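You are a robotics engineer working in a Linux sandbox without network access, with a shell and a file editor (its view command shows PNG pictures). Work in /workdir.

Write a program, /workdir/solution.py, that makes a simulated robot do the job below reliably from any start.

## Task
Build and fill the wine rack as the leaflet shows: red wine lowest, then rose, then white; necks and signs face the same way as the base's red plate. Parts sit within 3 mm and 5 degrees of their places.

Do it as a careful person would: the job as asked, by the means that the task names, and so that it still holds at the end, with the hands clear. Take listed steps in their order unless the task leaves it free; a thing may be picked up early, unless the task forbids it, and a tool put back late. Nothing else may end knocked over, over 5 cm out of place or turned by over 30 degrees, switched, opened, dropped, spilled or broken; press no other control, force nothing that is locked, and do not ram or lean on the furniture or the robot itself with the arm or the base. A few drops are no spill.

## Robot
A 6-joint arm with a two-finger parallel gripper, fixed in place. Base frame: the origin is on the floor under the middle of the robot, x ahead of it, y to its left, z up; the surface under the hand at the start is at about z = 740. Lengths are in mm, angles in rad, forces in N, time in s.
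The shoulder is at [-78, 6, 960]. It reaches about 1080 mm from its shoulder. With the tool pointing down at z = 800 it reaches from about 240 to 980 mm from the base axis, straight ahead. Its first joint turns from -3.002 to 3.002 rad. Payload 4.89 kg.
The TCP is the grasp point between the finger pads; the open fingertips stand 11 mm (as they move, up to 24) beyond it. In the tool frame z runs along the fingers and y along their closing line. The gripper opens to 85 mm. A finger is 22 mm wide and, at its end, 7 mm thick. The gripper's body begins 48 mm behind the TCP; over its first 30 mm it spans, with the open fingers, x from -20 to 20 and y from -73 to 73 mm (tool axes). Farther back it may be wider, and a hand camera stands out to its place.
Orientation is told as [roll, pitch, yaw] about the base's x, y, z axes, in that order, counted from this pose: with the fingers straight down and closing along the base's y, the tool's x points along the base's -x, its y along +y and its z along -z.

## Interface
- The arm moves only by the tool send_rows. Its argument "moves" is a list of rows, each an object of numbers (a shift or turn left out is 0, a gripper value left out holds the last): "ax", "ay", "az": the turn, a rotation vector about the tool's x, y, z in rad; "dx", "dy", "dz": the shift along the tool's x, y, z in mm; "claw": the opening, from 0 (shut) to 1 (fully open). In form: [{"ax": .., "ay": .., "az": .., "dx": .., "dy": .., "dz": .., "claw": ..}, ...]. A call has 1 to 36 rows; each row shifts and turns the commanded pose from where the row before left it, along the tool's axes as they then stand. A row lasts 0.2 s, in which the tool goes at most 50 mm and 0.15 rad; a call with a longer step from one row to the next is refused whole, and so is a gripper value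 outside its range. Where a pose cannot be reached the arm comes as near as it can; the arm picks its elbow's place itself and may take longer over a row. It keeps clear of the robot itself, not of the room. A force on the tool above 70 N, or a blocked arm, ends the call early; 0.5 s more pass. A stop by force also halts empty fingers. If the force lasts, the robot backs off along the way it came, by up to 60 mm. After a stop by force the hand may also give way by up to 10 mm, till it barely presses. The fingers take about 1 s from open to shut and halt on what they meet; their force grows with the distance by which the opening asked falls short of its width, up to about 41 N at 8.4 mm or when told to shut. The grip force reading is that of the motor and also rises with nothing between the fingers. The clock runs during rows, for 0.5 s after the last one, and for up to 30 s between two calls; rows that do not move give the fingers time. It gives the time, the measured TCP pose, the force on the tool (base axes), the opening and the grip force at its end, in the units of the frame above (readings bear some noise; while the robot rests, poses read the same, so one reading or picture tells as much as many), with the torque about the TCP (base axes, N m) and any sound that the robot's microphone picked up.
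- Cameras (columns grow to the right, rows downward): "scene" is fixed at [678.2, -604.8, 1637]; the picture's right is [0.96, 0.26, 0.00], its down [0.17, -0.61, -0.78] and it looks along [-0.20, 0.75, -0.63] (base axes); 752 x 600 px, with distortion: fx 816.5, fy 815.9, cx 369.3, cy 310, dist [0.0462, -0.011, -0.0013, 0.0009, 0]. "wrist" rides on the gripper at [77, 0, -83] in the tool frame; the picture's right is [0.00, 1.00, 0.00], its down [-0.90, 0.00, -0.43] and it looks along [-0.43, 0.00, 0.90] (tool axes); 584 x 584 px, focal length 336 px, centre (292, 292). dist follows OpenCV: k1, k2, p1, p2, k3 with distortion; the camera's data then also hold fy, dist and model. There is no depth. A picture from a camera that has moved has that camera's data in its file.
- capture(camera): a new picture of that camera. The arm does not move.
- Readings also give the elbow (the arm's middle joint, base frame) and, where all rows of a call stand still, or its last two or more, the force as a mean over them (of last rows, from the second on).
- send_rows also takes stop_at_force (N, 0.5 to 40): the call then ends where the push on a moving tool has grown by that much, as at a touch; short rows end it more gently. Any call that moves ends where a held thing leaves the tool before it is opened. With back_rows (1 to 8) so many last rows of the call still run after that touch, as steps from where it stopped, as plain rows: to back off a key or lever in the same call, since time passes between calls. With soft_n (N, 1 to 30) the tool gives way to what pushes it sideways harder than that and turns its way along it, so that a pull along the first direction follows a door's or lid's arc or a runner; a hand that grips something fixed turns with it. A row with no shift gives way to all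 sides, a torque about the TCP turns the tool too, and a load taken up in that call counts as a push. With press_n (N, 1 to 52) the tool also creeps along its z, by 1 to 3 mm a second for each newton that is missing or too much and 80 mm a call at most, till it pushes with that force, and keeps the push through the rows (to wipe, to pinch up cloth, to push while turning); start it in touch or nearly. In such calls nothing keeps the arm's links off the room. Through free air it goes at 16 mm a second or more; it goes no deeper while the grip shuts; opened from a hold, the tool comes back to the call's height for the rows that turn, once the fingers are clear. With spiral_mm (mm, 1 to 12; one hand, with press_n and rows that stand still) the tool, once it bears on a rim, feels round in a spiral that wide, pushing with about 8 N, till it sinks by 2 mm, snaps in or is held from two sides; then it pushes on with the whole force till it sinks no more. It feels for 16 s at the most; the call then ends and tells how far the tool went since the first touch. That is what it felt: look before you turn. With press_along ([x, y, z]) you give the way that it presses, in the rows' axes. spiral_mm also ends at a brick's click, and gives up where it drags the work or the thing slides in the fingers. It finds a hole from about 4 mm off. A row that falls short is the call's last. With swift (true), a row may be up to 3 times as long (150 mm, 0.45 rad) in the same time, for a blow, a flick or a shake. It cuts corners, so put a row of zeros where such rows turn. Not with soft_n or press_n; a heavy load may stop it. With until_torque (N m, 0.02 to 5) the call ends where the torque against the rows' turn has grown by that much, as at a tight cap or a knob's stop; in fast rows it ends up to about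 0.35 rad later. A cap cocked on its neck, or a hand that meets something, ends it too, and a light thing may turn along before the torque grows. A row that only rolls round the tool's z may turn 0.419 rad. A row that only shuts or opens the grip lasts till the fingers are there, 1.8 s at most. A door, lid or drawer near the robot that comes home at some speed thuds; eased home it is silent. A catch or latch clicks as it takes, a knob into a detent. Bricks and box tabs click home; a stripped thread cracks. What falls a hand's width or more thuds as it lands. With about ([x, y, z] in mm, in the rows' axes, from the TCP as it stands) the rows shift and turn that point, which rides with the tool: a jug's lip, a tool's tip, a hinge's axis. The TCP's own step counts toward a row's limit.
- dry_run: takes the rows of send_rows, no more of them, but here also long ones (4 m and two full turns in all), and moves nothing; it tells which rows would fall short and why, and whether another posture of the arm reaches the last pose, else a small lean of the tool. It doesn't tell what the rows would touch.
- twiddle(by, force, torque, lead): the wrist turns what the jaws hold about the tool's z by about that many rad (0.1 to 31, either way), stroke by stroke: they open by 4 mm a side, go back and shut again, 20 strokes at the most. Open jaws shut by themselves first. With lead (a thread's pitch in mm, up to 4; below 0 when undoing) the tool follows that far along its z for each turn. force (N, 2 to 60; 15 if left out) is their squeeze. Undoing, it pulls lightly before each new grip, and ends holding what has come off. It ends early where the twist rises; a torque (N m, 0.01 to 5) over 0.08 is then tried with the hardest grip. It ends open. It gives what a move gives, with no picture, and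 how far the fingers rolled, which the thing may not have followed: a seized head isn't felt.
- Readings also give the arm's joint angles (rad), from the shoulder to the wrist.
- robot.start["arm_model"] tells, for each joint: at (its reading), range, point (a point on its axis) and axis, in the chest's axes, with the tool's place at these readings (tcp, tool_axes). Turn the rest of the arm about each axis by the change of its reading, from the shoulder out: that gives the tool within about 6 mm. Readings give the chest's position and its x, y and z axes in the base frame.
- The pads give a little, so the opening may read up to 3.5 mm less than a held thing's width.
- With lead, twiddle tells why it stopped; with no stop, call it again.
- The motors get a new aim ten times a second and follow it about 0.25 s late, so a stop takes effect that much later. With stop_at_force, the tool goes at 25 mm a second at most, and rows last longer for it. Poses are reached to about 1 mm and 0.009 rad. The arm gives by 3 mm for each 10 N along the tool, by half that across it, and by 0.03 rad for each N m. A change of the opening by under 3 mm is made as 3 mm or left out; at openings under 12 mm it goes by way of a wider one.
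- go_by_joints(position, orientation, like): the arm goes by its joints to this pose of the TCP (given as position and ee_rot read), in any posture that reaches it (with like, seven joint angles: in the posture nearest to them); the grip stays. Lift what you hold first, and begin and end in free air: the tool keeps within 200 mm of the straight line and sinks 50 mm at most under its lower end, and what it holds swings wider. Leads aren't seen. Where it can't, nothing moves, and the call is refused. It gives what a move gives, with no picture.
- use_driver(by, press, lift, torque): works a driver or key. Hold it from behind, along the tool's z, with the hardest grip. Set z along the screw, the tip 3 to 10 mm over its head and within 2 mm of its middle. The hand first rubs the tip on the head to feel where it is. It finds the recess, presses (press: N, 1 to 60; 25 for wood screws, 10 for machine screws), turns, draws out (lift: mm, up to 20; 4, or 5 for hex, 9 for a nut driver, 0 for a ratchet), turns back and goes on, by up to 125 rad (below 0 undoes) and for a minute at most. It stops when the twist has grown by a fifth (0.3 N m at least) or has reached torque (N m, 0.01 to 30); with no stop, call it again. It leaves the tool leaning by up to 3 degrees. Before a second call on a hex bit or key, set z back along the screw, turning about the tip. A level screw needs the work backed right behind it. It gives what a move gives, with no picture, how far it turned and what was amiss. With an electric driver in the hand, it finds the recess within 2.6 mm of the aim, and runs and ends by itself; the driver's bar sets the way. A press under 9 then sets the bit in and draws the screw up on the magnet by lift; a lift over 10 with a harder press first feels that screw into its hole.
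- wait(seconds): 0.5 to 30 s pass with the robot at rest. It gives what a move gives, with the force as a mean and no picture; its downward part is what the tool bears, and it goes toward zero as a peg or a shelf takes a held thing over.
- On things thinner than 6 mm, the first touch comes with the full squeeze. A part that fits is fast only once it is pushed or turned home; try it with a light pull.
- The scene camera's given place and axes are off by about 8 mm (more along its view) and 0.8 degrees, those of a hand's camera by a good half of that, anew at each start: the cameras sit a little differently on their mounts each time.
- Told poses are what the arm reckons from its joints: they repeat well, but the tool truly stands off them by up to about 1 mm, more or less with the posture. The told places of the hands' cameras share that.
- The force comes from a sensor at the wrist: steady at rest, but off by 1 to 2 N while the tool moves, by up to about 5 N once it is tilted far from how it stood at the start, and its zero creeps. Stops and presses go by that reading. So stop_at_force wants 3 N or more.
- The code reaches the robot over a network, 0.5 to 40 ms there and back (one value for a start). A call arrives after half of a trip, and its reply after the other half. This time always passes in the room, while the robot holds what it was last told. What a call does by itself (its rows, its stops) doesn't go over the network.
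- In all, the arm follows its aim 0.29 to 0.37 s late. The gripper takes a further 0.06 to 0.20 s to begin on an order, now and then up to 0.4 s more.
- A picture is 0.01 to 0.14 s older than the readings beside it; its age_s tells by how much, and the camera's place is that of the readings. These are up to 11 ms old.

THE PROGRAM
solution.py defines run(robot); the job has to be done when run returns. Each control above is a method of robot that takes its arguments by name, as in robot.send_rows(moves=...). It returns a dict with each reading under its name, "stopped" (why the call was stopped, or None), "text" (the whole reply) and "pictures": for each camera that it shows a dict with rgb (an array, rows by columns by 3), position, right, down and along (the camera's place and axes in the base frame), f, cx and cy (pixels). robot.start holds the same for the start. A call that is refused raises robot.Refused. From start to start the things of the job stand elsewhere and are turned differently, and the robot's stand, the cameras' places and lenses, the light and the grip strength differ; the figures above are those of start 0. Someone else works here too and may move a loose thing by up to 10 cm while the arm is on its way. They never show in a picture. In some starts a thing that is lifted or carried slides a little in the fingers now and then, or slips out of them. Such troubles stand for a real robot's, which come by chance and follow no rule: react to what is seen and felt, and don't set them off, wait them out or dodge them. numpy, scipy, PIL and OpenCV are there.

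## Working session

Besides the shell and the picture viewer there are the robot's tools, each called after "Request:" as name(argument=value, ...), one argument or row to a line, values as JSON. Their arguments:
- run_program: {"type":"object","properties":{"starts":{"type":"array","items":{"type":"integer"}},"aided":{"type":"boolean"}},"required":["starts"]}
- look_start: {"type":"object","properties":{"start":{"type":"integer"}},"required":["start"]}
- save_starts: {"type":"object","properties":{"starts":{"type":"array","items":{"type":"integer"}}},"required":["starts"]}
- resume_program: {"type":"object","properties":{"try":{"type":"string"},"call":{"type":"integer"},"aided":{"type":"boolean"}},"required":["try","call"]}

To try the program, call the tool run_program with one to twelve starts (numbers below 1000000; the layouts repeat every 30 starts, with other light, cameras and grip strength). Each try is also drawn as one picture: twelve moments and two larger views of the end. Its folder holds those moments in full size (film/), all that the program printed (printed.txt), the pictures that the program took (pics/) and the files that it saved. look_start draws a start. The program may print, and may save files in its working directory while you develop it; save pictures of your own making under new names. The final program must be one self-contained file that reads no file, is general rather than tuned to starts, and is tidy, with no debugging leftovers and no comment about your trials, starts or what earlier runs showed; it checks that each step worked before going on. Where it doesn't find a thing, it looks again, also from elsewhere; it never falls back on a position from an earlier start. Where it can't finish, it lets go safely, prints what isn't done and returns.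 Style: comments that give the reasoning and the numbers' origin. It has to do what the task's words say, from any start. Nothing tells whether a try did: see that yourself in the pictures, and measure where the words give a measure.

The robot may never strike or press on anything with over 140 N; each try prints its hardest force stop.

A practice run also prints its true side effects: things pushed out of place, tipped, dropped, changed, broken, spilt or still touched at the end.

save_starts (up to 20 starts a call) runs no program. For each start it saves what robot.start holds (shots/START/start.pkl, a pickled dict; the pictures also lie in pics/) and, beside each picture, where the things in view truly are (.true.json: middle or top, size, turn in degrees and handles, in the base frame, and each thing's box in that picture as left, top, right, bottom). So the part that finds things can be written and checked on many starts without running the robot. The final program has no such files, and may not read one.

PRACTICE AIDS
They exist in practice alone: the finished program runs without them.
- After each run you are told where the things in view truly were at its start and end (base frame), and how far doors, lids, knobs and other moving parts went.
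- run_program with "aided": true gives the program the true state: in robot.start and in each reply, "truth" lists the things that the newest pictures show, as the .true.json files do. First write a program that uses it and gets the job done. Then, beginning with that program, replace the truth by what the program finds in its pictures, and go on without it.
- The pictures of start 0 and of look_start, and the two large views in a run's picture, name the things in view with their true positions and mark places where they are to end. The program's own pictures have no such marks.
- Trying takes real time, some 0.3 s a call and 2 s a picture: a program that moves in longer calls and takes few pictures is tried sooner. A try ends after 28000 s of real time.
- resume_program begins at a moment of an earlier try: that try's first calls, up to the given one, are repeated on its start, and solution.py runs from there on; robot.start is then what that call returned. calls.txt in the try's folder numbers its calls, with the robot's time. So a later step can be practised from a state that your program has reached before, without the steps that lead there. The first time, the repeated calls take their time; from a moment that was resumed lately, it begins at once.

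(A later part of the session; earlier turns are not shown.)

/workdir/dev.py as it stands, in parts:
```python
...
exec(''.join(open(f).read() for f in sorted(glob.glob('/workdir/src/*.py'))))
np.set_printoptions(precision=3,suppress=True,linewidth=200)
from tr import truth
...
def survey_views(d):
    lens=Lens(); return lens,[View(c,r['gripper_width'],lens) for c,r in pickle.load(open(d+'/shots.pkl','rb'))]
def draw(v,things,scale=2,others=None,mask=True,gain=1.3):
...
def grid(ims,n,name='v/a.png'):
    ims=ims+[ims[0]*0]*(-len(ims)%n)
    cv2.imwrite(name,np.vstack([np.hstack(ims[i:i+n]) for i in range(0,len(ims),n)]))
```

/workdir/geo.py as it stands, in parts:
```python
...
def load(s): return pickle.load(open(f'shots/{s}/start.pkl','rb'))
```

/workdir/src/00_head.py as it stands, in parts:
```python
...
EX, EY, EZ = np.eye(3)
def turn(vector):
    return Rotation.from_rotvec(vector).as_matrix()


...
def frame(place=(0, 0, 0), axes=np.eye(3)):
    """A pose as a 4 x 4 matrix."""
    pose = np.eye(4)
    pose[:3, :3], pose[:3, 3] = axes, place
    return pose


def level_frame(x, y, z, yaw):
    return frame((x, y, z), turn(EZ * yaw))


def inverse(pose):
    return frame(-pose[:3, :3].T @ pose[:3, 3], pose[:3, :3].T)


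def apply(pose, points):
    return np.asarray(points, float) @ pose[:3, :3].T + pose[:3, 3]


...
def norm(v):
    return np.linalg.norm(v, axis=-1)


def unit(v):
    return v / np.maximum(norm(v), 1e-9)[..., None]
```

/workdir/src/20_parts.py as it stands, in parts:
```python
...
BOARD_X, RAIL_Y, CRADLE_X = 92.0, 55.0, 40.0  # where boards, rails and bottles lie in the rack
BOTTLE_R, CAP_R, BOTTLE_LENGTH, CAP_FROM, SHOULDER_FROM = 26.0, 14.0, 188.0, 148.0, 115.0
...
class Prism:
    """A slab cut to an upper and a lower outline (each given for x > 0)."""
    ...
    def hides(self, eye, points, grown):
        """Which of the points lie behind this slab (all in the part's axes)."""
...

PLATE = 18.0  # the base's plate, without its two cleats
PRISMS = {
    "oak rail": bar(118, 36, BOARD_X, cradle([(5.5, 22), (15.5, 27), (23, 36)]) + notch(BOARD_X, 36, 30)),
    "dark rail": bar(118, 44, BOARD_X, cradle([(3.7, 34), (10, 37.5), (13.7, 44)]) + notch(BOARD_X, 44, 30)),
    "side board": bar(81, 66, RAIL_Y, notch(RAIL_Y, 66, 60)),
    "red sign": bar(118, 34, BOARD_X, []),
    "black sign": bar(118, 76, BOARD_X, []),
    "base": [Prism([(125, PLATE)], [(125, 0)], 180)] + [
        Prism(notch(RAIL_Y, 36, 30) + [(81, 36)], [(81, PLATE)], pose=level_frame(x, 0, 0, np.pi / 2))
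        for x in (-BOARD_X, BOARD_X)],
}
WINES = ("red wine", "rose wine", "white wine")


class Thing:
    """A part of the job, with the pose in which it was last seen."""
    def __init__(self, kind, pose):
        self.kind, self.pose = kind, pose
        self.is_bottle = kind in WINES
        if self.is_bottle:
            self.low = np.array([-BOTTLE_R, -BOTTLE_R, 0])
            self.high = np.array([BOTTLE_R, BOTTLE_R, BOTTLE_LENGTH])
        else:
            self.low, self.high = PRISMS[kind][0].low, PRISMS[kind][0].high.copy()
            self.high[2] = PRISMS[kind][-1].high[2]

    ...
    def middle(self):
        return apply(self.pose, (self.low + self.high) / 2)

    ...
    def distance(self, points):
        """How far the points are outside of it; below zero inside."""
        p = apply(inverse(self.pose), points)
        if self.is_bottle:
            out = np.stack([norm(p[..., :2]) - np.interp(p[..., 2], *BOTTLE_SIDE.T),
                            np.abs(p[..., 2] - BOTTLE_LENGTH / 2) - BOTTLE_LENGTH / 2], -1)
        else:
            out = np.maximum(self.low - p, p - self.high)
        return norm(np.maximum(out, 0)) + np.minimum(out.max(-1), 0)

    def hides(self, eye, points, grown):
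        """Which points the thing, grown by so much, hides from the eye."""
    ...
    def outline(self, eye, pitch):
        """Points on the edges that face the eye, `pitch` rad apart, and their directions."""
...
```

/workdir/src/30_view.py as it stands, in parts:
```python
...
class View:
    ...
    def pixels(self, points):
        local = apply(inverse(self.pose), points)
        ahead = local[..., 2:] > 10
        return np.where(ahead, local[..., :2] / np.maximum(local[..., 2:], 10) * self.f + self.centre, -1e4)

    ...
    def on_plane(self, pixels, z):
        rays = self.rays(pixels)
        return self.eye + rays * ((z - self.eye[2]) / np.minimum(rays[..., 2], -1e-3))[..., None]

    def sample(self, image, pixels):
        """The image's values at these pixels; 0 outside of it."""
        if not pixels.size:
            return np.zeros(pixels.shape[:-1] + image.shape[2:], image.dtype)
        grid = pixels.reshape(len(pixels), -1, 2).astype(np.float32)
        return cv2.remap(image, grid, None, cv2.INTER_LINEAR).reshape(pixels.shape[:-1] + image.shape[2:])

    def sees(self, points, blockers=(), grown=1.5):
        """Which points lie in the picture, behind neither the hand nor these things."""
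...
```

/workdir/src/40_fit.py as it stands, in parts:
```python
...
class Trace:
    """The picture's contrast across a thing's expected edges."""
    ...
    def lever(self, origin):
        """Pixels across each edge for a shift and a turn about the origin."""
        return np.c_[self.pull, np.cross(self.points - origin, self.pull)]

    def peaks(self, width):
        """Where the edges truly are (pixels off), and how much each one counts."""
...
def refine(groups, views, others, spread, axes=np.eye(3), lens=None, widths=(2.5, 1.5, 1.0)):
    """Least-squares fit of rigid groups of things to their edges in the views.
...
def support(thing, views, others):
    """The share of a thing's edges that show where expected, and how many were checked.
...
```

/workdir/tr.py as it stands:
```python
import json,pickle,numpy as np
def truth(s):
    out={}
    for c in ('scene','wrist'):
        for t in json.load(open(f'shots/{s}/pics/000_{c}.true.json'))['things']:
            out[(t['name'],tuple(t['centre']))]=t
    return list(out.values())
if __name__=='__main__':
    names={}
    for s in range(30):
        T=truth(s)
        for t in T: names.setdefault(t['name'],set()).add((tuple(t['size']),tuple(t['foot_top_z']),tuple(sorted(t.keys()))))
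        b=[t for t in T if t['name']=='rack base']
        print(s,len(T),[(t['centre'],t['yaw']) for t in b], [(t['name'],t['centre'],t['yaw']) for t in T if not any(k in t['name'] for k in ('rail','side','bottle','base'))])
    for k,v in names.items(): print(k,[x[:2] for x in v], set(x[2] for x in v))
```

View /workdir/v/a.png

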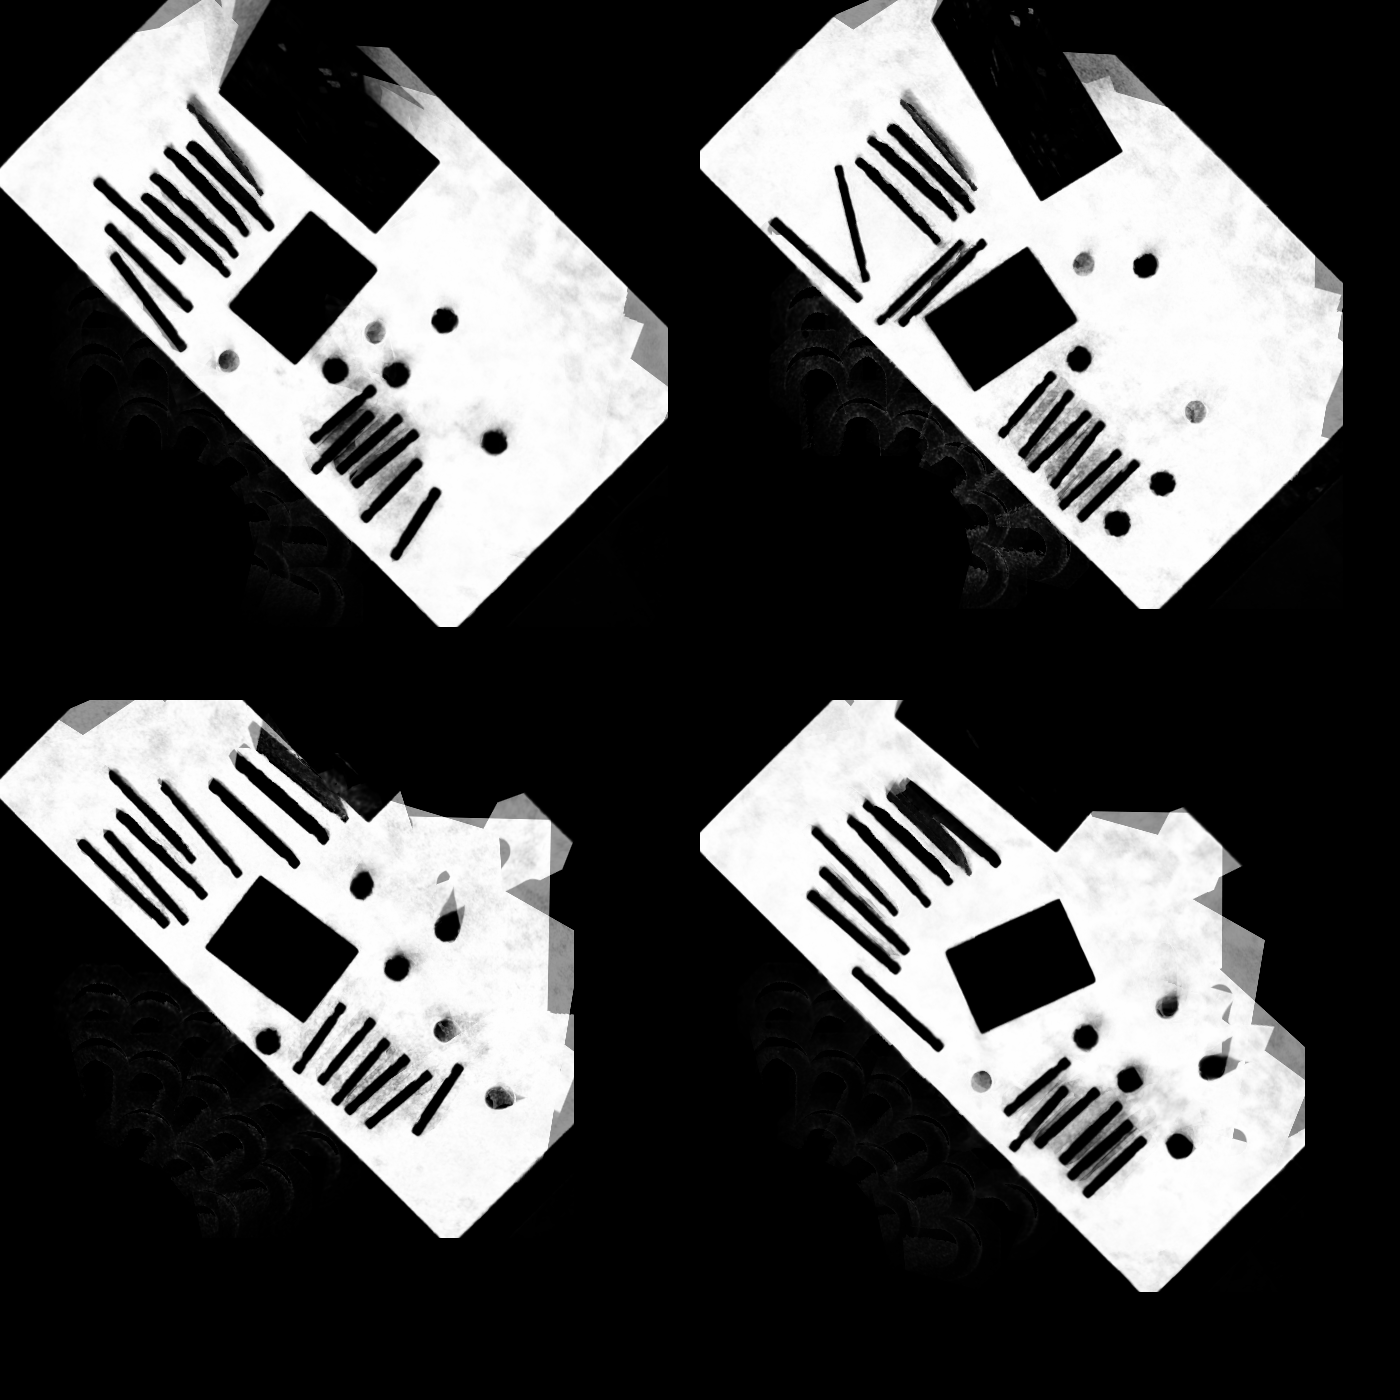

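```bash
cd /workdir && cat > t4.py <<'E'
from dev import *
import matplotlib; matplotlib.use('Agg'); import matplotlib.pyplot as plt
cal=pickle.load(open('cal.pkl','rb'))
def tones(v):
    L=np.log(cv2.GaussianBlur(v.rgb,(0,0),1.0)+3)
    return np.dstack([L[...,1]-L[...,0],L[...,1]-L[...,2],L[...,1]])
rng=np.random.default_rng(0)
S={}
for s in cal:
    lens,views=survey_views(f'runs/009_start{s}')
    lens.offset=cal[s][0]; lens.doubt=2
    things=[Thing(k,p) for k,p in cal[s][2]]
    T=[tones(v) for v in views]
    allp=np.vstack([t[v.free>0][::20] for t,v in zip(T,views)])
    m=(allp[:,0]+allp[:,1]>.2)&(allp[:,0]>0)&(allp[:,1]>0)&(allp[:,2]>3.7)
    c=np.median(allp[m],0); print(s,c,np.exp(c[2]),set(t.kind for t in things)&{'red sign','black sign'})
    for t in things:
        n=12
        if t.is_bottle:
            a=rng.uniform(0,7,n)
            sets={'top':np.c_[rng.uniform(-6,6,(n,2)),np.full(n,188)],'capside':np.c_[14*np.cos(a),14*np.sin(a),rng.uniform(155,180,n)],'body':np.c_[22*np.cos(a),22*np.sin(a),np.full(n,130)]}
        elif t.kind=='base':
            sets={'top':np.c_[rng.uniform(-70,70,(n,2)),np.full(n,18)],'plate':np.c_[rng.uniform(-15,15,n),np.full(n,-91),np.full(n,9)]}
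        else:
            x=rng.uniform(-1,1,n)*(t.high[0]-5)
            sets={'top':np.c_[x,rng.uniform(-3,3,n),np.interp(x,*PRISMS[t.kind][0].upper.T)],'side':np.c_[x,8*rng.choice([-1,1],n),rng.uniform(10,20,n)]}
        for name,P in sets.items():
            P=apply(t.pose,P)
            for v,tn in zip(views,T):
                ok=v.sees(P,[o for o in things if o is not t],3)&~t.hides(v.eye,P+unit(v.eye-P)*8,1.0 if name!='top' else -1)
                S.setdefault((t.kind,name),[]).append(v.sample(tn,v.pixels(P[ok]))-c)
S={k:np.vstack(v) for k,v in S.items()}
for k,v in sorted(S.items()): print(k,len(v),*[np.percentile(v[:,i],[5,50,95]).round(2) for i in range(3)])
pickle.dump(S,open('S.pkl','wb'))
E
python t4.py
```

```text
Traceback (most recent call last):
  File "/workdir/t4.py", line 2, in <module>
    import matplotlib; matplotlib.use('Agg'); import matplotlib.pyplot as plt
    ^^^^^^^^^^^^^^^^^
ModuleNotFoundError: No module named 'matplotlib'
```

```bash
cd /workdir && sed -i '/matplotlib/d' t4.py && python t4.py
```

```text
30 [0.109 0.206 4.716] 111.677284 set()
31 [0.174 0.162 4.574] 96.95216 set()
34 [0.105 0.214 4.454] 85.96682 set()
40 [0.109 0.19  4.76 ] 116.7685 set()
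42 [0.125 0.203 4.787] 119.94406 set()
43 [0.096 0.183 4.664] 106.02939 set()
46 [0.081 0.255 4.562] 95.80473 set()
49 [0.096 0.202 4.434] 84.28968 set()
54 [0.065 0.208 4.585] 97.96184 set()
59 [0.13  0.22  4.656] 105.25856 set()
('base', 'plate') 536 [-0.7  -0.44 -0.29] [-0.04  0.05  0.18] [-1.66 -0.77 -0.11]
('base', 'top') 1140 [-0.43 -0.37 -0.32] [0.15 0.3  0.39] [0.01 0.25 0.45]
('dark rail', 'side') 921 [-0.53 -0.34 -0.2 ] [0.1  0.23 0.41] [-2.04 -1.23 -0.66]
('dark rail', 'top') 2491 [-0.5  -0.42 -0.29] [-0.04  0.13  0.29] [-0.98 -0.53 -0.12]
('oak rail', 'side') 1225 [-0.52 -0.37 -0.28] [0.18 0.38 0.69] [-1.43 -0.72  0.1 ]
('oak rail', 'top') 2867 [-0.44 -0.38 -0.32] [0.15 0.31 0.43] [-0.17  0.17  0.45]
('red wine', 'body') 940 [-0.22 -0.03  0.11] [-0.01  0.25  0.45] [-1.21 -0.88  0.12]
('red wine', 'capside') 424 [-1.59 -1.05 -0.42] [-0.18  0.01  0.18] [-1.5  -1.01 -0.28]
('red wine', 'top') 950 [-1.49 -1.33 -0.51] [-0.23 -0.19 -0.15] [-1.01 -0.76  0.2 ]
('rose wine', 'body') 1127 [-0.51 -0.43 -0.05] [-0.06  0.02  0.13] [-0.15  0.17  0.58]
('rose wine', 'capside') 540 [-0.8  -0.71 -0.45] [-0.27 -0.13 -0.01] [-0.54 -0.21  0.12]
('rose wine', 'top') 1198 [-0.72 -0.66 -0.44] [-0.3  -0.28 -0.23] [0.13 0.3  0.55]
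('side board', 'side') 1423 [-0.38 -0.29 -0.23] [0.16 0.28 0.44] [-0.84 -0.48 -0.03]
('side board', 'top') 4419 [-0.27 -0.23 -0.15] [0.06 0.12 0.19] [0.47 0.69 0.84]
('white wine', 'body') 408 [-0.22 -0.17 -0.03] [0.02 0.18 0.31] [-0.03  0.46  0.87]
('white wine', 'capside') 197 [-0.34 -0.26 -0.2 ] [0.4  0.8  1.05] [-0.03  0.21  0.54]
('white wine', 'top') 436 [-0.26 -0.23 -0.16] [0.25 0.85 0.95] [0.58 0.71 0.88]
```

```bash
cd /workdir && cat > t5.py <<'E'
from dev import *
cal=pickle.load(open('cal.pkl','rb'))
s=30
lens,views=survey_views(f'runs/009_start{s}')
lens.offset=cal[s][0]; lens.doubt=2
ims=[]
for i in (2,3,16,18,1,5):
    v=views[i]
    ims.append(cv2.resize(np.clip(v.rgb[:,:,::-1],0,255).astype('u1'),None,fx=1,fy=1))
grid(ims,3)
for i,pts in ((3,[(170,168),(300,205),(300,60),(330,20)]),(18,[(395,230),(345,235),(400,320)])):
    v=views[i]
    L=np.log(cv2.GaussianBlur(v.rgb,(0,0),1.0)+3); t=np.dstack([L[...,1]-L[...,0],L[...,1]-L[...,2],L[...,1]])-[0.109,0.206,4.716]
    for p in pts: print(i,p,t[p[1],p[0]],v.rgb[p[1],p[0]])
E
python t5.py
```

```text
3 (170, 168) [-0.142 -0.1   -0.6  ] [60. 57. 52.]
3 (300, 205) [-0.757 -0.203 -0.651] [108.  54.  54.]
3 (300, 60) [-0.162 -0.074  0.481] [194. 184. 161.]
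3 (330, 20) [-0.165 -0.071  0.487] [190. 179. 157.]
18 (395, 230) [-0.002 -0.039 -1.012] [35. 39. 33.]
18 (345, 235) [-0.928 -0.21  -1.186] [77. 32. 32.]
18 (400, 320) [-0.162 -0.072  0.414] [176. 167. 146.]
```

View /workdir/v/a.png

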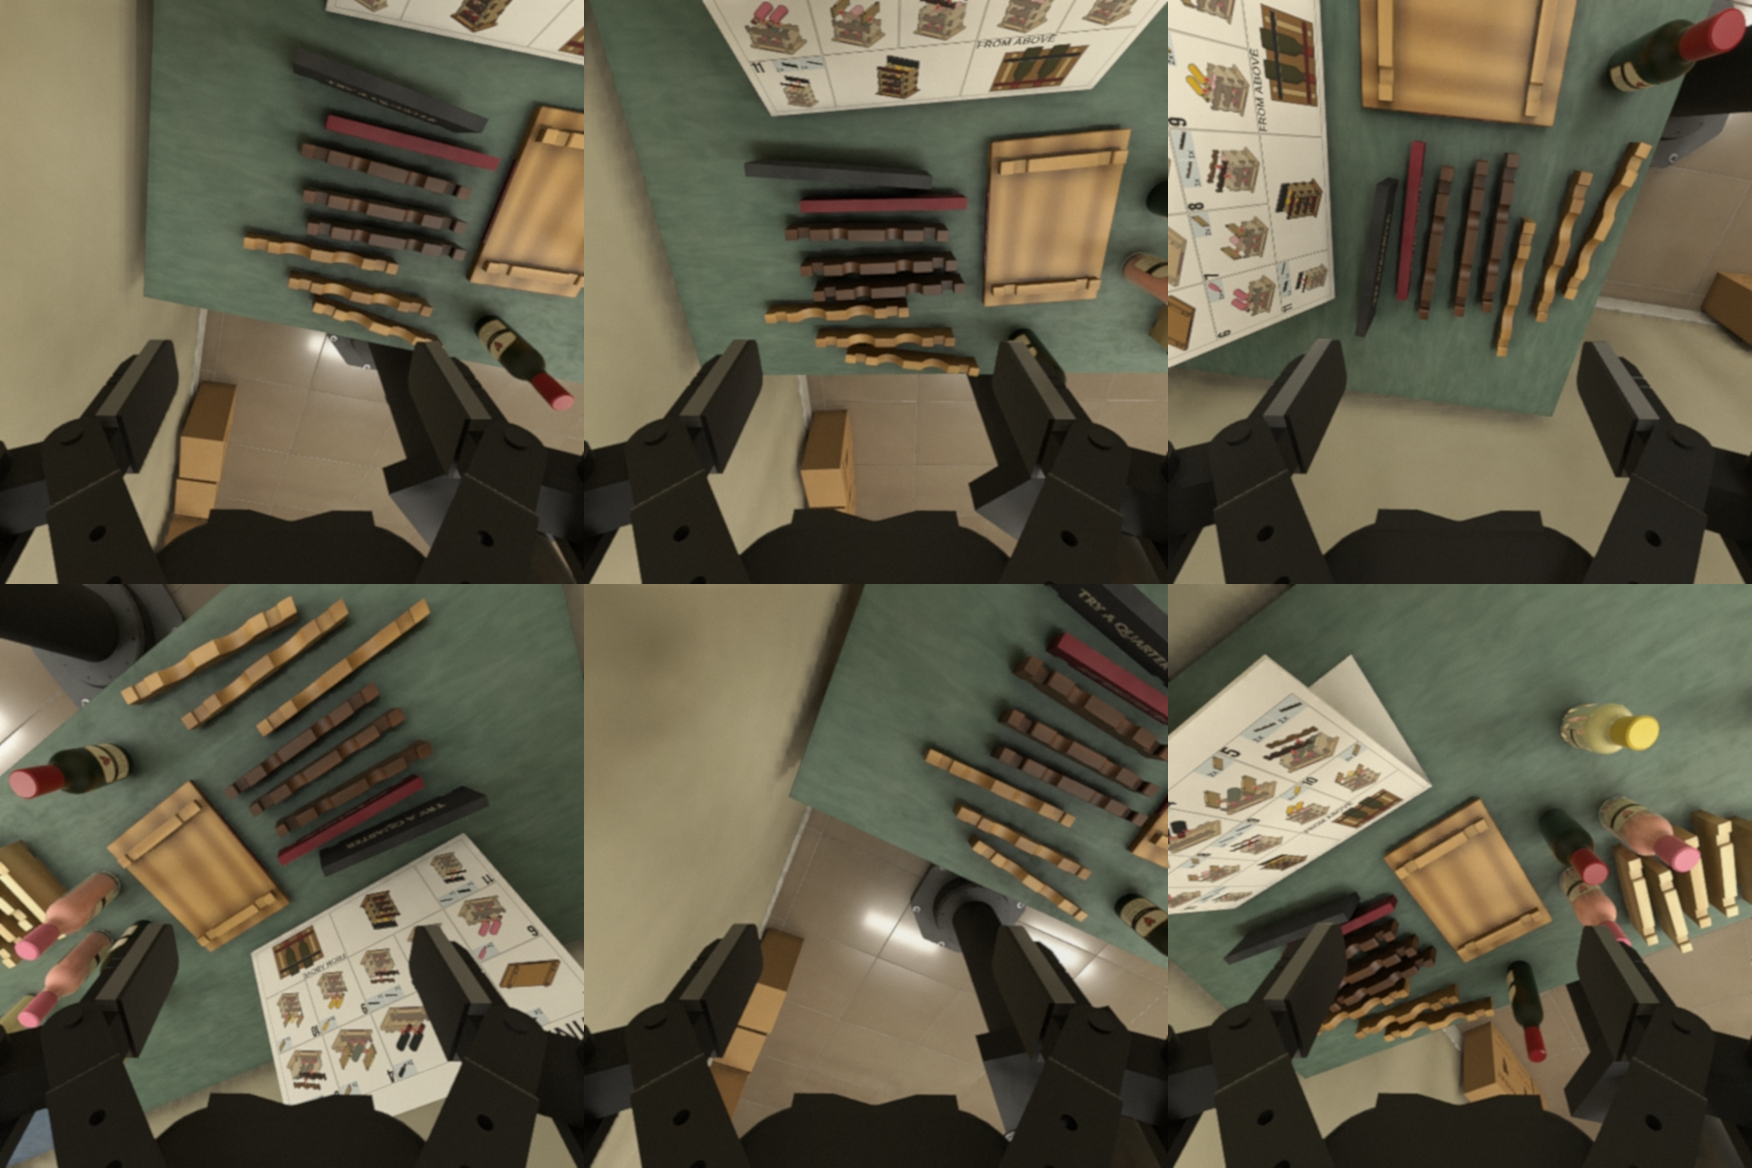

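```bash
cd /workdir && cat > src/50_find.py <<'E'
# ---------------------------------------------------------------- finding the parts

# A tone is (log G/R, log G/B, log G) less the table's, which cancels the camera's
# cast and the light's strength. Each top face's tone, and its spread, as pictured:
TONES = {
    "base": ((-0.37, 0.29, 0.25), (0.08, 0.14, 0.35)),
    "oak rail": ((-0.38, 0.30, 0.15), (0.08, 0.14, 0.35)),
    "dark rail": ((-0.41, 0.12, -0.53), (0.11, 0.16, 0.42)),
    "side board": ((-0.22, 0.12, 0.68), (0.08, 0.10, 0.28)),
    "red sign": ((-0.82, -0.20, -0.62), (0.25, 0.10, 0.45)),
    "black sign": ((-0.13, -0.11, -0.62), (0.06, 0.08, 0.45)),
    "red wine": ((-1.25, -0.19, -0.70), (0.30, 0.10, 0.45)),
    "rose wine": ((-0.64, -0.27, 0.30), (0.14, 0.08, 0.30)),
    "white wine": ((-0.23, 0.80, 0.70), (0.08, 0.28, 0.30)),
    "leaflet": ((-0.16, -0.07, 0.50), (0.06, 0.07, 0.35)),
    "red plate": ((-0.80, -0.05, -1.30), (0.30, 0.16, 0.70)),
}
STOCK = {"base": 1, "oak rail": 3, "dark rail": 3, "side board": 6, "red sign": 1, "black sign": 1,
         "red wine": 2, "rose wine": 2, "white wine": 2, "leaflet": 1}


def raw_tones(view):
    log = np.log(view.smooth + 3)  # the 3 keeps the grain of black pixels in bounds
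    return np.dstack([log[..., 1] - log[..., 0], log[..., 1] - log[..., 2], log[..., 1]])


def greenish(view):
    """Wide patches of the table's green, under any colour cast."""
    tones = cv2.blur(raw_tones(view), (5, 5))
    green = (tones[..., :2].sum(2) > 0.2) & (tones[..., :2].min(2) > 0) & (tones[..., 2] > 3.7)
    return cv2.morphologyEx(green * view.free, cv2.MORPH_OPEN, np.ones((13, 13))) > 0


class Table:
    """The table top, as far as it has been seen: height, tone and outline."""

    def __init__(self, z):
        self.z, self.tone, self.hull, self.samples = z, None, None, []

    def learn(self, view):
        green = greenish(view)[::6, ::6]
        if not green.any():
            return
        self.samples.append(raw_tones(view)[::6, ::6][green])
        self.tone = np.median(np.vstack(self.samples), 0)
        points = view.on_plane(np.argwhere(green)[:, ::-1] * 6, self.z)[:, :2]
        points = points[norm(points - view.eye[:2]) < 900]  # farther rays graze too flatly
        if self.hull is not None:
            points = np.vstack([points, self.hull])
        if len(points) > 2:
            self.hull = cv2.convexHull(points.astype(np.float32))[:, 0]

    def inside(self, point):
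        """How far a point lies within the outline."""
        return cv2.pointPolygonTest(self.hull, (float(point[0]), float(point[1])), True)

    def likeness(self, view, kind):
        """For each pixel, from 0 to 1, how well it matches a kind's tone (or the table's)."""
        raw = raw_tones(view)
        tones = raw - self.tone.astype(np.float32)
        grain = 1.2 * np.exp(-raw[..., 2])
        if kind == "table":  # shadows and the glow of wood nearby change its tone a little
            off = np.minimum(tones[..., 0], 0) ** 2 + 0.3 * (np.maximum(tones[..., 0], 0) ** 2 + tones[..., 1] ** 2)
            return np.exp(-0.5 * off / (0.035 + grain) ** 2) * (tones[..., 2] > -1.3) * (tones[..., 2] < 0.6)
        tone, spread = np.array(TONES[kind], np.float32)
        match = np.exp(-0.5 * np.sum(((tones - tone) / spread) ** 2, -1))
        match = np.minimum(1.6 * match, 1)
        if kind == "leaflet":  # its drawings count as paper
            match = cv2.morphologyEx(match, cv2.MORPH_CLOSE, np.ones((21, 21)))
        return match


class Plan:
    """A grid over a part of the table, on which the views are laid over each other."""

    def __init__(self, table, views, low, high, cell=2.0):
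        self.table, self.views, self.low, self.cell = table, views, np.asarray(low), cell
        self.places = np.dstack(np.meshgrid(np.arange(low[0], high[0], cell), np.arange(low[1], high[1], cell)))
        self.bare = [table.likeness(v, "table") * v.free for v in views]

    def layer(self, kind, height):
        """Where a level face of this kind's tone may lie at this height, from 0 to 1.

        Only a face at that very height shows in the same cell from every side;
        and nothing is in a cell through which some view sees the table.
        """
        total, count, bare = np.zeros((3,) + self.places.shape[:2], np.float32)
        points = np.dstack([self.places, np.full(self.places.shape[:2], self.table.z + height)])
        for view, table in zip(self.views, self.bare):
            pixels = view.pixels(points)
            steep = ((view.eye[2] - points[..., 2]) / norm(view.eye - points)) ** 6  # least is hidden from above
            weight = view.sample(view.free, pixels) * steep
            total += weight * view.sample(self.table.likeness(view, kind), pixels)
            count += weight
            bare = np.maximum(bare, view.sample(table, pixels))
        return total / (count + 1e-3) * (1 - 0.7 * bare)

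    def spots(self, layer, inner, outer, yaws, apart):
        """Places (score, x, y, yaw) where the layer is high at `inner` and low at `outer`.

        The probes come in groups, one for each side of the shape; each side must show.
        """
        pad = int(np.abs(outer).max() * 1.5 / self.cell) + 2
        padded = np.pad(layer, pad)
        centres = np.argwhere(cv2.blur(layer, (3, 3)) > 0.2)
        index = (centres + pad) @ [padded.shape[1], 1]
        best, best_yaw = np.zeros((2, len(centres)))
        for yaw in yaws:
            cells = np.round(np.array([inner, outer]) @ turn(EZ * yaw)[:2, :2].T / self.cell).astype(int)
            values = padded.ravel()[index[:, None, None, None] + cells @ [1, padded.shape[1]]].mean(-1)
            sides = values[:, 0] - values[:, 1]
            score = (sides.mean(1) + sides.min(1)) / 2
            best_yaw[score > best] = yaw
            best = np.maximum(best, score)
        places, found = self.places[tuple(centres.T)], []
        while len(best) and best.max() > 0.08 and len(found) < 12:
            k = best.argmax()
            found.append((best[k], *places[k], best_yaw[k]))
            off = (places - places[k]) @ turn(EZ * best_yaw[k])[:2, :2]
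            best[(np.abs(off) < apart).all(1)] = 0
        return found


def box_probes(a, b, inset=4.0, count=9):
    """Probes just inside and just outside the four sides of a rectangle of half sizes a and b."""
    share = np.linspace(-1, 1, count)
    rings = []
    for step in (-inset, inset + 1):
        long = np.c_[share * (a - inset), np.full(count, b + step)]
        short = np.c_[np.full(count, a + step), share * (b - inset)]
        rings.append([long, -long, short, -short])
    return np.array(rings)


def guesses(plan, kind):
    """Scored guesses at things of a kind that stand upright."""
    thing = Thing(kind, np.eye(4))
    if thing.is_bottle:
        ring = np.linspace(0, 2 * np.pi, 16, endpoint=False).reshape(4, 4)
        ring = np.dstack([np.cos(ring), np.sin(ring)])
        height, probes, yaws, apart = BOTTLE_LENGTH, (ring * (CAP_R - 5), ring * (CAP_R + 6)), [0.0], 40
    elif kind == "leaflet":  # only its lower edge lies on the table; the rest hides what is behind
        edge = np.c_[np.linspace(-200, 200, 15), np.zeros(15)].reshape(3, 5, 2)
        ends = np.c_[np.full(5, thing.high[0]), np.linspace(-15, 5, 5)]
        flip = [-1, 1]
        probes = ([*edge + [0, -14], ends - [12, 0], (ends - [12, 0]) * flip],
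                  [*edge + [0, -36], ends + [22, 0], (ends + [22, 0]) * flip])
        height, yaws, apart = 0.0, np.radians(np.arange(0, 360, 3)), 100
    else:
        height = {"base": PLATE, "oak rail": 31.0, "dark rail": 40.0}.get(kind, thing.high[2])  # mean heights
        probes, yaws, apart = box_probes(*thing.high[:2]), np.radians(np.arange(0, 180, 2)), thing.high[:2] * 0.8 + 6
    found = []
    for score, x, y, yaw in plan.spots(plan.layer(kind, height), *probes, yaws, apart):
        pose = level_frame(x, y, plan.table.z, yaw)
        found.append((score, Thing(kind, pose @ frame((0, -25, 0)) if kind == "leaflet" else pose)))
    return found


def overlap(a, b):
    core = apply(a.pose, a.low + (a.high - a.low) * np.array(
        list(itertools.product(np.linspace(0.05, 0.95, 19), (0.2, 0.5, 0.8), (0.1, 0.4)))))
    return (b.distance(core) < -1).mean() > 0.08


def find(table, views, wanted, known, low, high):
    """Finds things of the wanted kinds (a count for each) between two corners of the table."""
    fine, coarse = Plan(table, views, low, high), Plan(table, views, low, high, 4.0)
    tries = [guess for kind in wanted if wanted[kind] > 0
             for guess in guesses(coarse if kind in ("base", "leaflet") else fine, kind)]
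    found = []
    for score, thing in sorted(tries, key=lambda guess: -guess[0]):
        others = known + found
        if (sum(t.kind == thing.kind for t in found) >= wanted[thing.kind]
                or any(overlap(thing, t) or overlap(t, thing) for t in others)):
            continue
        thing.score = score
        found.append(thing)
    return found, tries


E
python - <<'E'
import re
s=open('/workdir/src/20_parts.py').read()
s=s.replace('''        for x in (-BOARD_X, BOARD_X)],
}''','''        for x in (-BOARD_X, BOARD_X)],
    # The leaflet's board leans back by 30 degrees from its lower edge; it faces its -y.
    "leaflet": [Prism([(212, 300)], [(212, 0)], 0.1, frame(axes=turn(-EX * LEAN)))],
}''')
s=s.replace('''PLATE = 18.0  # the base's plate, without its two cleats
''','''PLATE = 18.0  # the base's plate, without its two cleats
LEAN = np.radians(30)
''')
s=s.replace('''        else:
            self.low, self.high = PRISMS[kind][0].low''','''        elif kind == "leaflet":  # with the foot behind it
            self.low, self.high = np.array([-212.0, 0, 0]), np.array([212.0, 210, 262])
        else:
            self.low, self.high = PRISMS[kind][0].low''')
s=s.replace('''            out = np.maximum(self.low - p, p - self.high)
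''','''            out = np.maximum(self.low - p, p - self.high)
            if self.kind == "leaflet":
                out[..., 1] = np.maximum(p[..., 1] - self.high[1], p @ [0, -np.cos(LEAN), np.sin(LEAN)])
''')
open('/workdir/src/20_parts.py','w').write(s)
E
cat > t6.py <<'E'
from dev import *
cal=pickle.load(open('cal.pkl','rb'))
for s in map(int,sys.argv[1:]):
    lens,views=survey_views(f'runs/009_start{s}')
    lens.offset=cal[s][0]; lens.doubt=2
    table=Table(740.)
    for v in views: table.learn(v)
    t0=time.time()
    found,tries=find(table,views,STOCK,[],table.hull.min(0),table.hull.max(0))
    print(s,len(found),round(time.time()-t0,1))
    tr=[Thing(k,p) for k,p in cal[s][2]]
    for k in STOCK:
        print('  ',k,[round(t.score,2) for t in found if t.kind==k],'rest',[round(sc,2) for sc,t in tries if t.kind==k and t not in found][:3],
          'err',[round(min(norm(t.middle-f.middle) for f in found if f.kind==k),1) for t in tr if t.kind==k and any(f.kind==k for f in found)])
    pickle.dump([(t.kind,t.pose) for t in found],open(f'/tmp/f{s}.pkl','wb'))
E
python t6.py 30 34 40
```

```text
30 22 14.3
   base [np.float64(0.8)] rest [np.float64(0.16), np.float64(0.14), np.float64(0.13)] err [np.float64(2.5)]
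   oak rail [np.float64(0.85), np.float64(0.85), np.float64(0.83)] rest [np.float64(0.26), np.float64(0.23), np.float64(0.23)] err [np.float64(0.7), np.float64(0.7), np.float64(1.0)]
   dark rail [np.float64(0.82), np.float64(0.8), np.float64(0.75)] rest [np.float64(0.33), np.float64(0.26), np.float64(0.25)] err [np.float64(0.5), np.float64(1.0), np.float64(2.0)]
   side board [np.float64(0.95), np.float64(0.93), np.float64(0.92), np.float64(0.92), np.float64(0.91), np.float64(0.9)] rest [np.float64(0.33), np.float64(0.2), np.float64(0.17)] err [np.float64(0.7), np.float64(0.7), np.float64(0.8), np.float64(1.2)]
   red sign [np.float64(0.94)] rest [np.float64(0.15), np.float64(0.14)] err []
   black sign [np.float64(0.52)] rest [np.float64(0.25), np.float64(0.25), np.float64(0.23)] err []
   red wine [np.float64(0.79), np.float64(0.45)] rest [] err [np.float64(1.7), np.float64(0.2)]
   rose wine [np.float64(0.96), np.float64(0.81)] rest [np.float64(0.24)] err [np.float64(3.5), np.float64(1.6)]
   white wine [np.float64(0.84), np.float64(0.73)] rest [] err [np.float64(3.0)]
   leaflet [np.float64(0.95)] rest [np.float64(0.44), np.float64(0.34), np.float64(0.33)] err []
34 22 8.8
   base [np.float64(0.88)] rest [np.float64(0.16), np.float64(0.16), np.float64(0.15)] err [np.float64(0.6)]
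   oak rail [np.float64(0.86), np.float64(0.83), np.float64(0.82)] rest [np.float64(0.32), np.float64(0.3), np.float64(0.29)] err [np.float64(1.6), np.float64(1.8), np.float64(1.3)]
   dark rail [np.float64(0.82), np.float64(0.75), np.float64(0.63)] rest [np.float64(0.24), np.float64(0.24), np.float64(0.21)] err [np.float64(2.8), np.float64(1.8), np.float64(4.1)]
   side board [np.float64(0.97), np.float64(0.97), np.float64(0.95), np.float64(0.94), np.float64(0.93), np.float64(0.92)] rest [np.float64(0.23), np.float64(0.23), np.float64(0.2)] err [np.float64(1.4), np.float64(0.7), np.float64(1.5), np.float64(0.9)]
   red sign [np.float64(0.9)] rest [np.float64(0.15), np.float64(0.14)] err []
   black sign [np.float64(0.64)] rest [np.float64(0.33), np.float64(0.27), np.float64(0.26)] err []
   red wine [np.float64(0.98), np.float64(0.87)] rest [np.float64(0.14), np.float64(0.09)] err [np.float64(2.9), np.float64(1.5)]
   rose wine [np.float64(0.95), np.float64(0.81)] rest [] err [np.float64(3.5), np.float64(2.7)]
   white wine [np.float64(0.87), np.float64(0.79)] rest [] err [np.float64(5.0)]
   leaflet [np.float64(0.56)] rest [np.float64(0.39), np.float64(0.39), np.float64(0.28)] err []
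40 22 9.4
   base [np.float64(0.87)] rest [np.float64(0.15), np.float64(0.13), np.float64(0.12)] err [np.float64(0.8)]
   oak rail [np.float64(0.89), np.float64(0.87), np.float64(0.76)] rest [np.float64(0.27), np.float64(0.25), np.float64(0.23)] err [np.float64(1.5), np.float64(1.4), np.float64(1.9)]
   dark rail [np.float64(0.84), np.float64(0.82), np.float64(0.79)] rest [np.float64(0.22), np.float64(0.2), np.float64(0.2)] err [np.float64(0.9), np.float64(1.6), np.float64(2.6)]
   side board [np.float64(0.96), np.float64(0.96), np.float64(0.95), np.float64(0.95), np.float64(0.87), np.float64(0.83)] rest [np.float64(0.22), np.float64(0.17), np.float64(0.17)] err [np.float64(0.7), np.float64(2.6), np.float64(0.6), np.float64(1.7)]
   red sign [np.float64(0.91)] rest [np.float64(0.14), np.float64(0.14), np.float64(0.14)] err []
   black sign [np.float64(0.56)] rest [np.float64(0.26), np.float64(0.23), np.float64(0.22)] err []
   red wine [np.float64(0.94), np.float64(0.55)] rest [np.float64(0.17)] err [np.float64(2.3), np.float64(2.8)]
   rose wine [np.float64(0.88), np.float64(0.82)] rest [] err [np.float64(3.2), np.float64(3.1)]
   white wine [np.float64(0.94), np.float64(0.56)] rest [] err [np.float64(5.0)]
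   leaflet [np.float64(0.99)] rest [np.float64(0.51), np.float64(0.31), np.float64(0.27)] err []
```

```bash
cd /workdir && sed -i 's/linewidth=200)/linewidth=200,legacy="1.25")/' dev.py && python t6.py 31 42 43 46 49 54 59 | grep -v -E "side board|oak rail|base" | sed 's/err.*//' ; cat > t7.py <<'E'
from dev import *
cal=pickle.load(open('cal.pkl','rb'))
for s in (30,34,40,42,49):
    lens,views=survey_views(f'runs/009_start{s}')
    lens.offset=cal[s][0]; lens.doubt=2
    things=[Thing(k,p) for k,p in pickle.load(open(f'/tmp/f{s}.pkl','rb'))]
    refine([[t] for t in things],views,things,ON_TABLE,lens=lens,widths=(3,2,1.2,1))
    print(s,[(t.kind[:6],round(support(t,views,things)[0],2)) for t in things if 'sign' in t.kind or t.kind=='leaflet'])
    for t in things:
        if 'sign' not in t.kind: continue
        # linear fit of pose + half length, half thickness, height
        A=[];b=[];W=[]
        for v in views:
            tr=Trace(v,t,things,5)
            if len(tr.points)<3: continue
            off,w=tr.peaks(2.0)
            loc=apply(inverse(t.pose),tr.points); pull=tr.pull@t.pose[:3,:3]
            A.append(np.c_[tr.lever(t.middle)[:,[0,1,5]],pull[:,0]*np.sign(loc[:,0])*(abs(loc[:,0])>117.9),pull[:,1]*np.sign(loc[:,1])*(abs(loc[:,1])>7.9),pull[:,2]*(loc[:,2]>t.high[2]-.1)]);b.append(off);W.append(w*tr.clean)
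        A=np.vstack(A);b=np.concatenate(b);W=np.concatenate(W);x=np.zeros(6)
        for sc in (2,1,.5,.5):
            w=W/(1+((b-A@x)/sc)**2)**2; x=np.linalg.solve(A.T@(A*w[:,None]),A.T@(w*b))
        print('   ',t.kind,t.high+x[3:])
    if s==34: grid([draw(v,things,1,mask=False) for v in sorted(views,key=lambda v:norm(v.eye[:2]-[t for t in things if t.kind=='black sign'][0].middle[:2]))[:6]],3)
E
python t7.py
```

```text
31 22 11.9
   dark rail [0.77, 0.75, 0.68] rest [0.22, 0.21, 0.2] 
   red sign [0.96] rest [0.15, 0.14, 0.08] 
   black sign [0.7] rest [0.31, 0.25, 0.24] 
   red wine [0.49, 0.49] rest [] 
   rose wine [0.96, 0.89] rest [0.16] 
   white wine [0.96, 0.8] rest [] 
   leaflet [0.91] rest [0.75, 0.38, 0.28] 
42 22 8.6
   dark rail [0.83, 0.75, 0.61] rest [0.23, 0.22, 0.22] 
   red sign [0.94] rest [0.15, 0.14] 
   black sign [0.32] rest [0.29, 0.25, 0.23] 
   red wine [0.98, 0.76] rest [] 
   rose wine [0.93, 0.91] rest [] 
   white wine [0.61, 0.19] rest [] 
   leaflet [0.35] rest [0.37, 0.3, 0.29] 
43 22 11.0
   dark rail [0.77, 0.75, 0.73] rest [0.32, 0.22, 0.22] 
   red sign [0.95] rest [0.14, 0.14, 0.12] 
   black sign [0.48] rest [0.33, 0.25, 0.24] 
   red wine [0.62, 0.56] rest [0.08] 
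   rose wine [0.84, 0.81] rest [0.14] 
   white wine [0.81, 0.68] rest [] 
   leaflet [0.96] rest [0.34, 0.31, 0.28] 
46 22 10.0
   dark rail [0.81, 0.74, 0.73] rest [0.34, 0.26, 0.22] 
   red sign [0.9] rest [0.14, 0.14] 
   black sign [0.69] rest [0.23, 0.22, 0.21] 
   red wine [0.98, 0.46] rest [] 
   rose wine [0.98, 0.86] rest [0.25] 
   white wine [0.85, 0.74] rest [] 
   leaflet [0.85] rest [0.55, 0.26, 0.26] 
49 22 12.1
   dark rail [0.78, 0.73, 0.72] rest [0.28, 0.24, 0.21] 
   red sign [0.93] rest [0.15, 0.14] 
   black sign [0.46] rest [0.24, 0.24, 0.24] 
   red wine [0.96, 0.91] rest [] 
   rose wine [0.98, 0.98] rest [] 
   white wine [0.95, 0.86] rest [] 
   leaflet [0.92] rest [0.64, 0.42, 0.32] 
54 21 9.0
   dark rail [0.77, 0.73, 0.7] rest [0.2, 0.17, 0.16] 
   red sign [0.95] rest [0.14, 0.14] 
   black sign [0.56] rest [0.29, 0.23, 0.23] 
   red wine [0.92, 0.6] rest [] 
   rose wine [0.96, 0.94] rest [] 
   white wine [0.85] rest [] 
   leaflet [0.39] rest [0.33, 0.32, 0.32] 
59 22 10.6
   dark rail [0.77, 0.73, 0.7] rest [0.27, 0.23, 0.22] 
   red sign [0.96] rest [0.14, 0.14] 
   black sign [0.39] rest [0.25, 0.25, 0.25] 
   red wine [0.75, 0.7] rest [] 
   rose wine [0.88, 0.8] rest [0.15] 
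   white wine [0.96, 0.83] rest [] 
   leaflet [0.98] rest [0.55, 0.29, 0.23] 
30 [('leafle', 0.59), ('red si', 0.87), ('black ', 0.68)]
    red sign [117.597   8.206  33.544]
    black sign [117.443   7.811  71.788]
34 [('red si', 0.98), ('black ', 0.61), ('leafle', 0.05)]
    red sign [117.96    7.925  33.431]
    black sign [117.771   7.978  71.13 ]
40 [('leafle', 0.59), ('red si', 0.94), ('black ', 0.66)]
    red sign [117.957   8.041  32.95 ]
    black sign [117.631   7.981  71.387]
42 [('red si', 0.97), ('leafle', 0.03), ('black ', 0.16)]
    red sign [117.937   7.948  33.407]
    black sign [116.716   8.102  75.978]
49 [('red si', 0.94), ('leafle', 0.72), ('black ', 0.72)]
    red sign [117.896   7.928  33.559]
    black sign [117.858   7.826  71.858]
```

View /workdir/v/a.png

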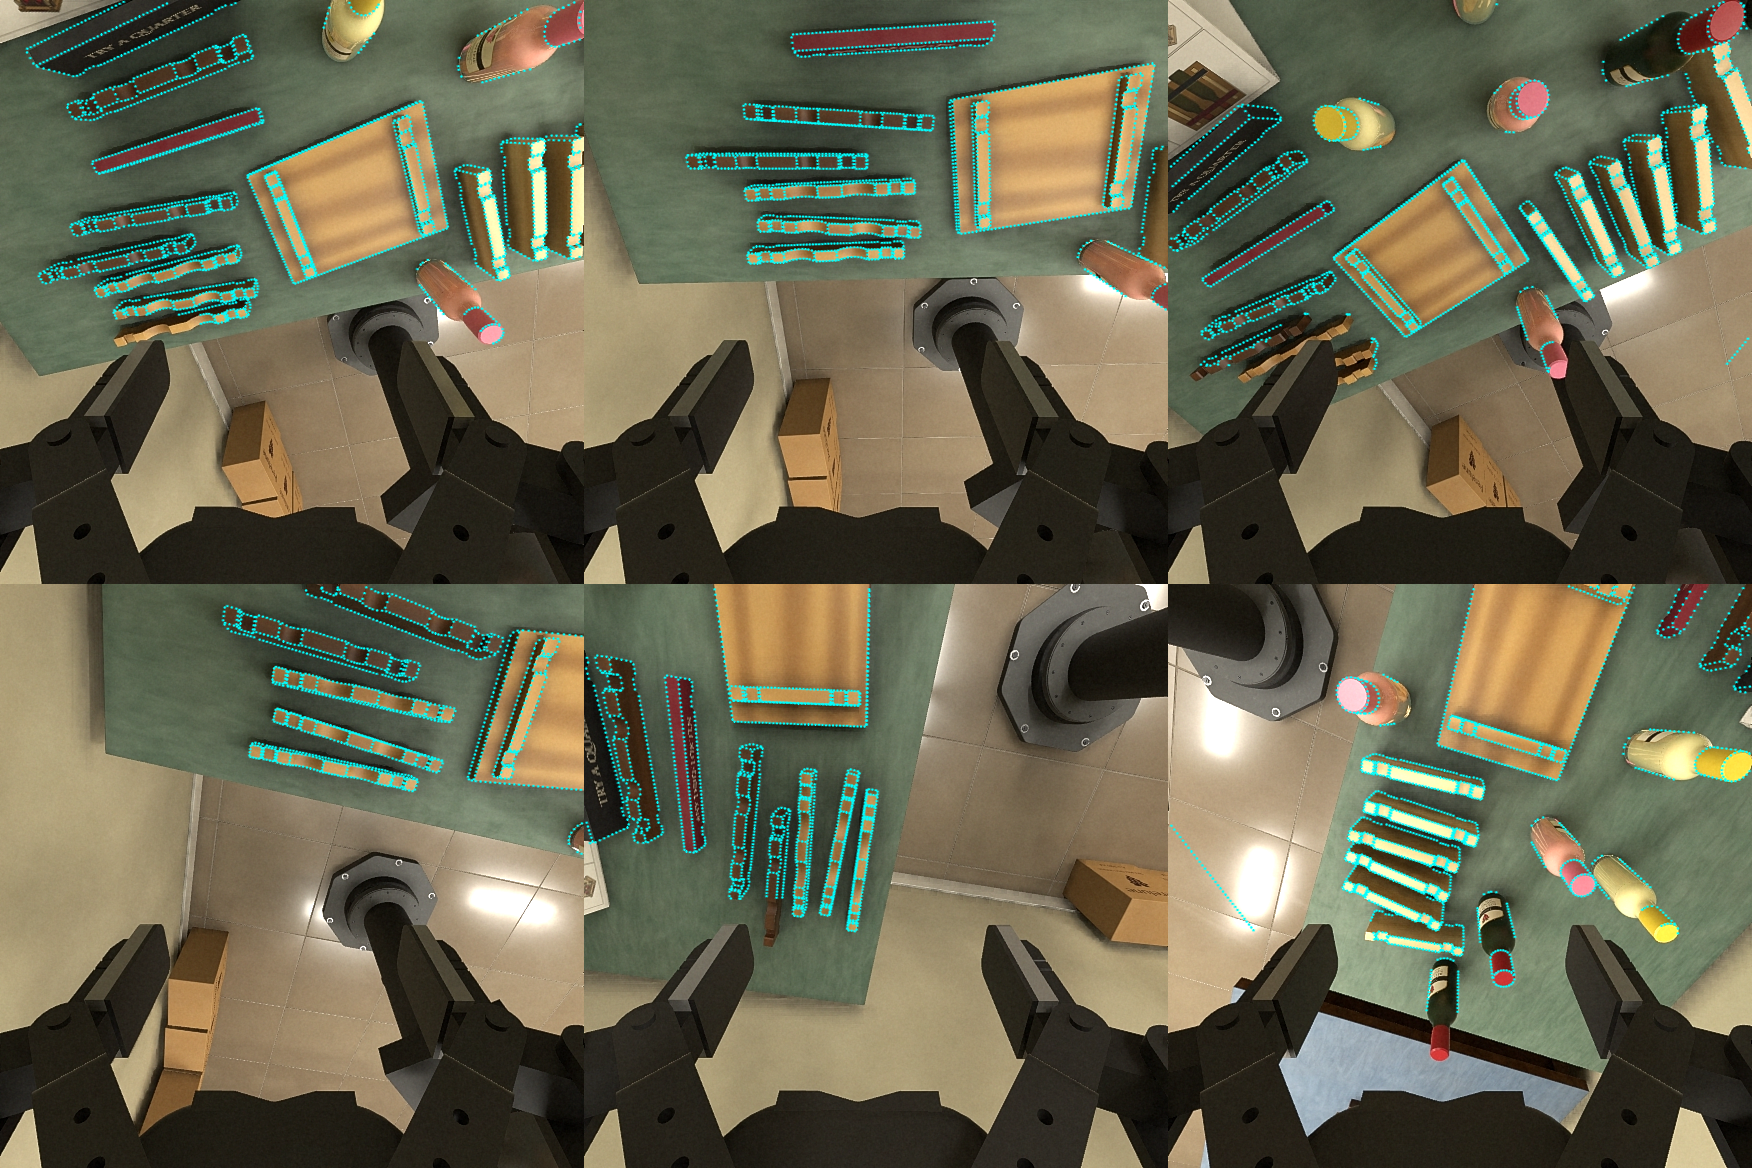

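```bash
cd /workdir && sed -i 's/"black sign": bar(118, 76/"black sign": bar(118, 72/' src/20_parts.py && python - <<'E'
import pickle,cv2,numpy as np
S=pickle.load(open('runs/006_start0/shots.pkl','rb'))
print(len(S),type(S[0]),[type(x) for x in S[0]] if not isinstance(S[0],dict) else S[0].keys())
def pic(s):
    if isinstance(s,dict): return s if 'rgb' in s else [v for v in s.values() if isinstance(v,dict) and 'rgb' in v][0]
    return [v for v in s if isinstance(v,dict) and 'rgb' in v][0]
a=pic(S[9])['rgb'];b=pic(S[4])['rgb']
cv2.imwrite('/tmp/p9.png',a[:,:,::-1]);cv2.imwrite('/tmp/p4.png',b[:,:,::-1])
cv2.imwrite('v/a.png',cv2.resize(np.hstack([a,b])[:,:,::-1],None,fx=1.4,fy=1.4,interpolation=cv2.INTER_CUBIC))
E
```

```text
13 <class 'dict'> dict_keys(['stopped', 'text', 'taken', 'truth', 'pictures', 'reading'])Traceback (most recent call last):
  File "<stdin>", line 7, in <module>
  File "<stdin>", line 5, in pic
IndexError: list index out of range
```

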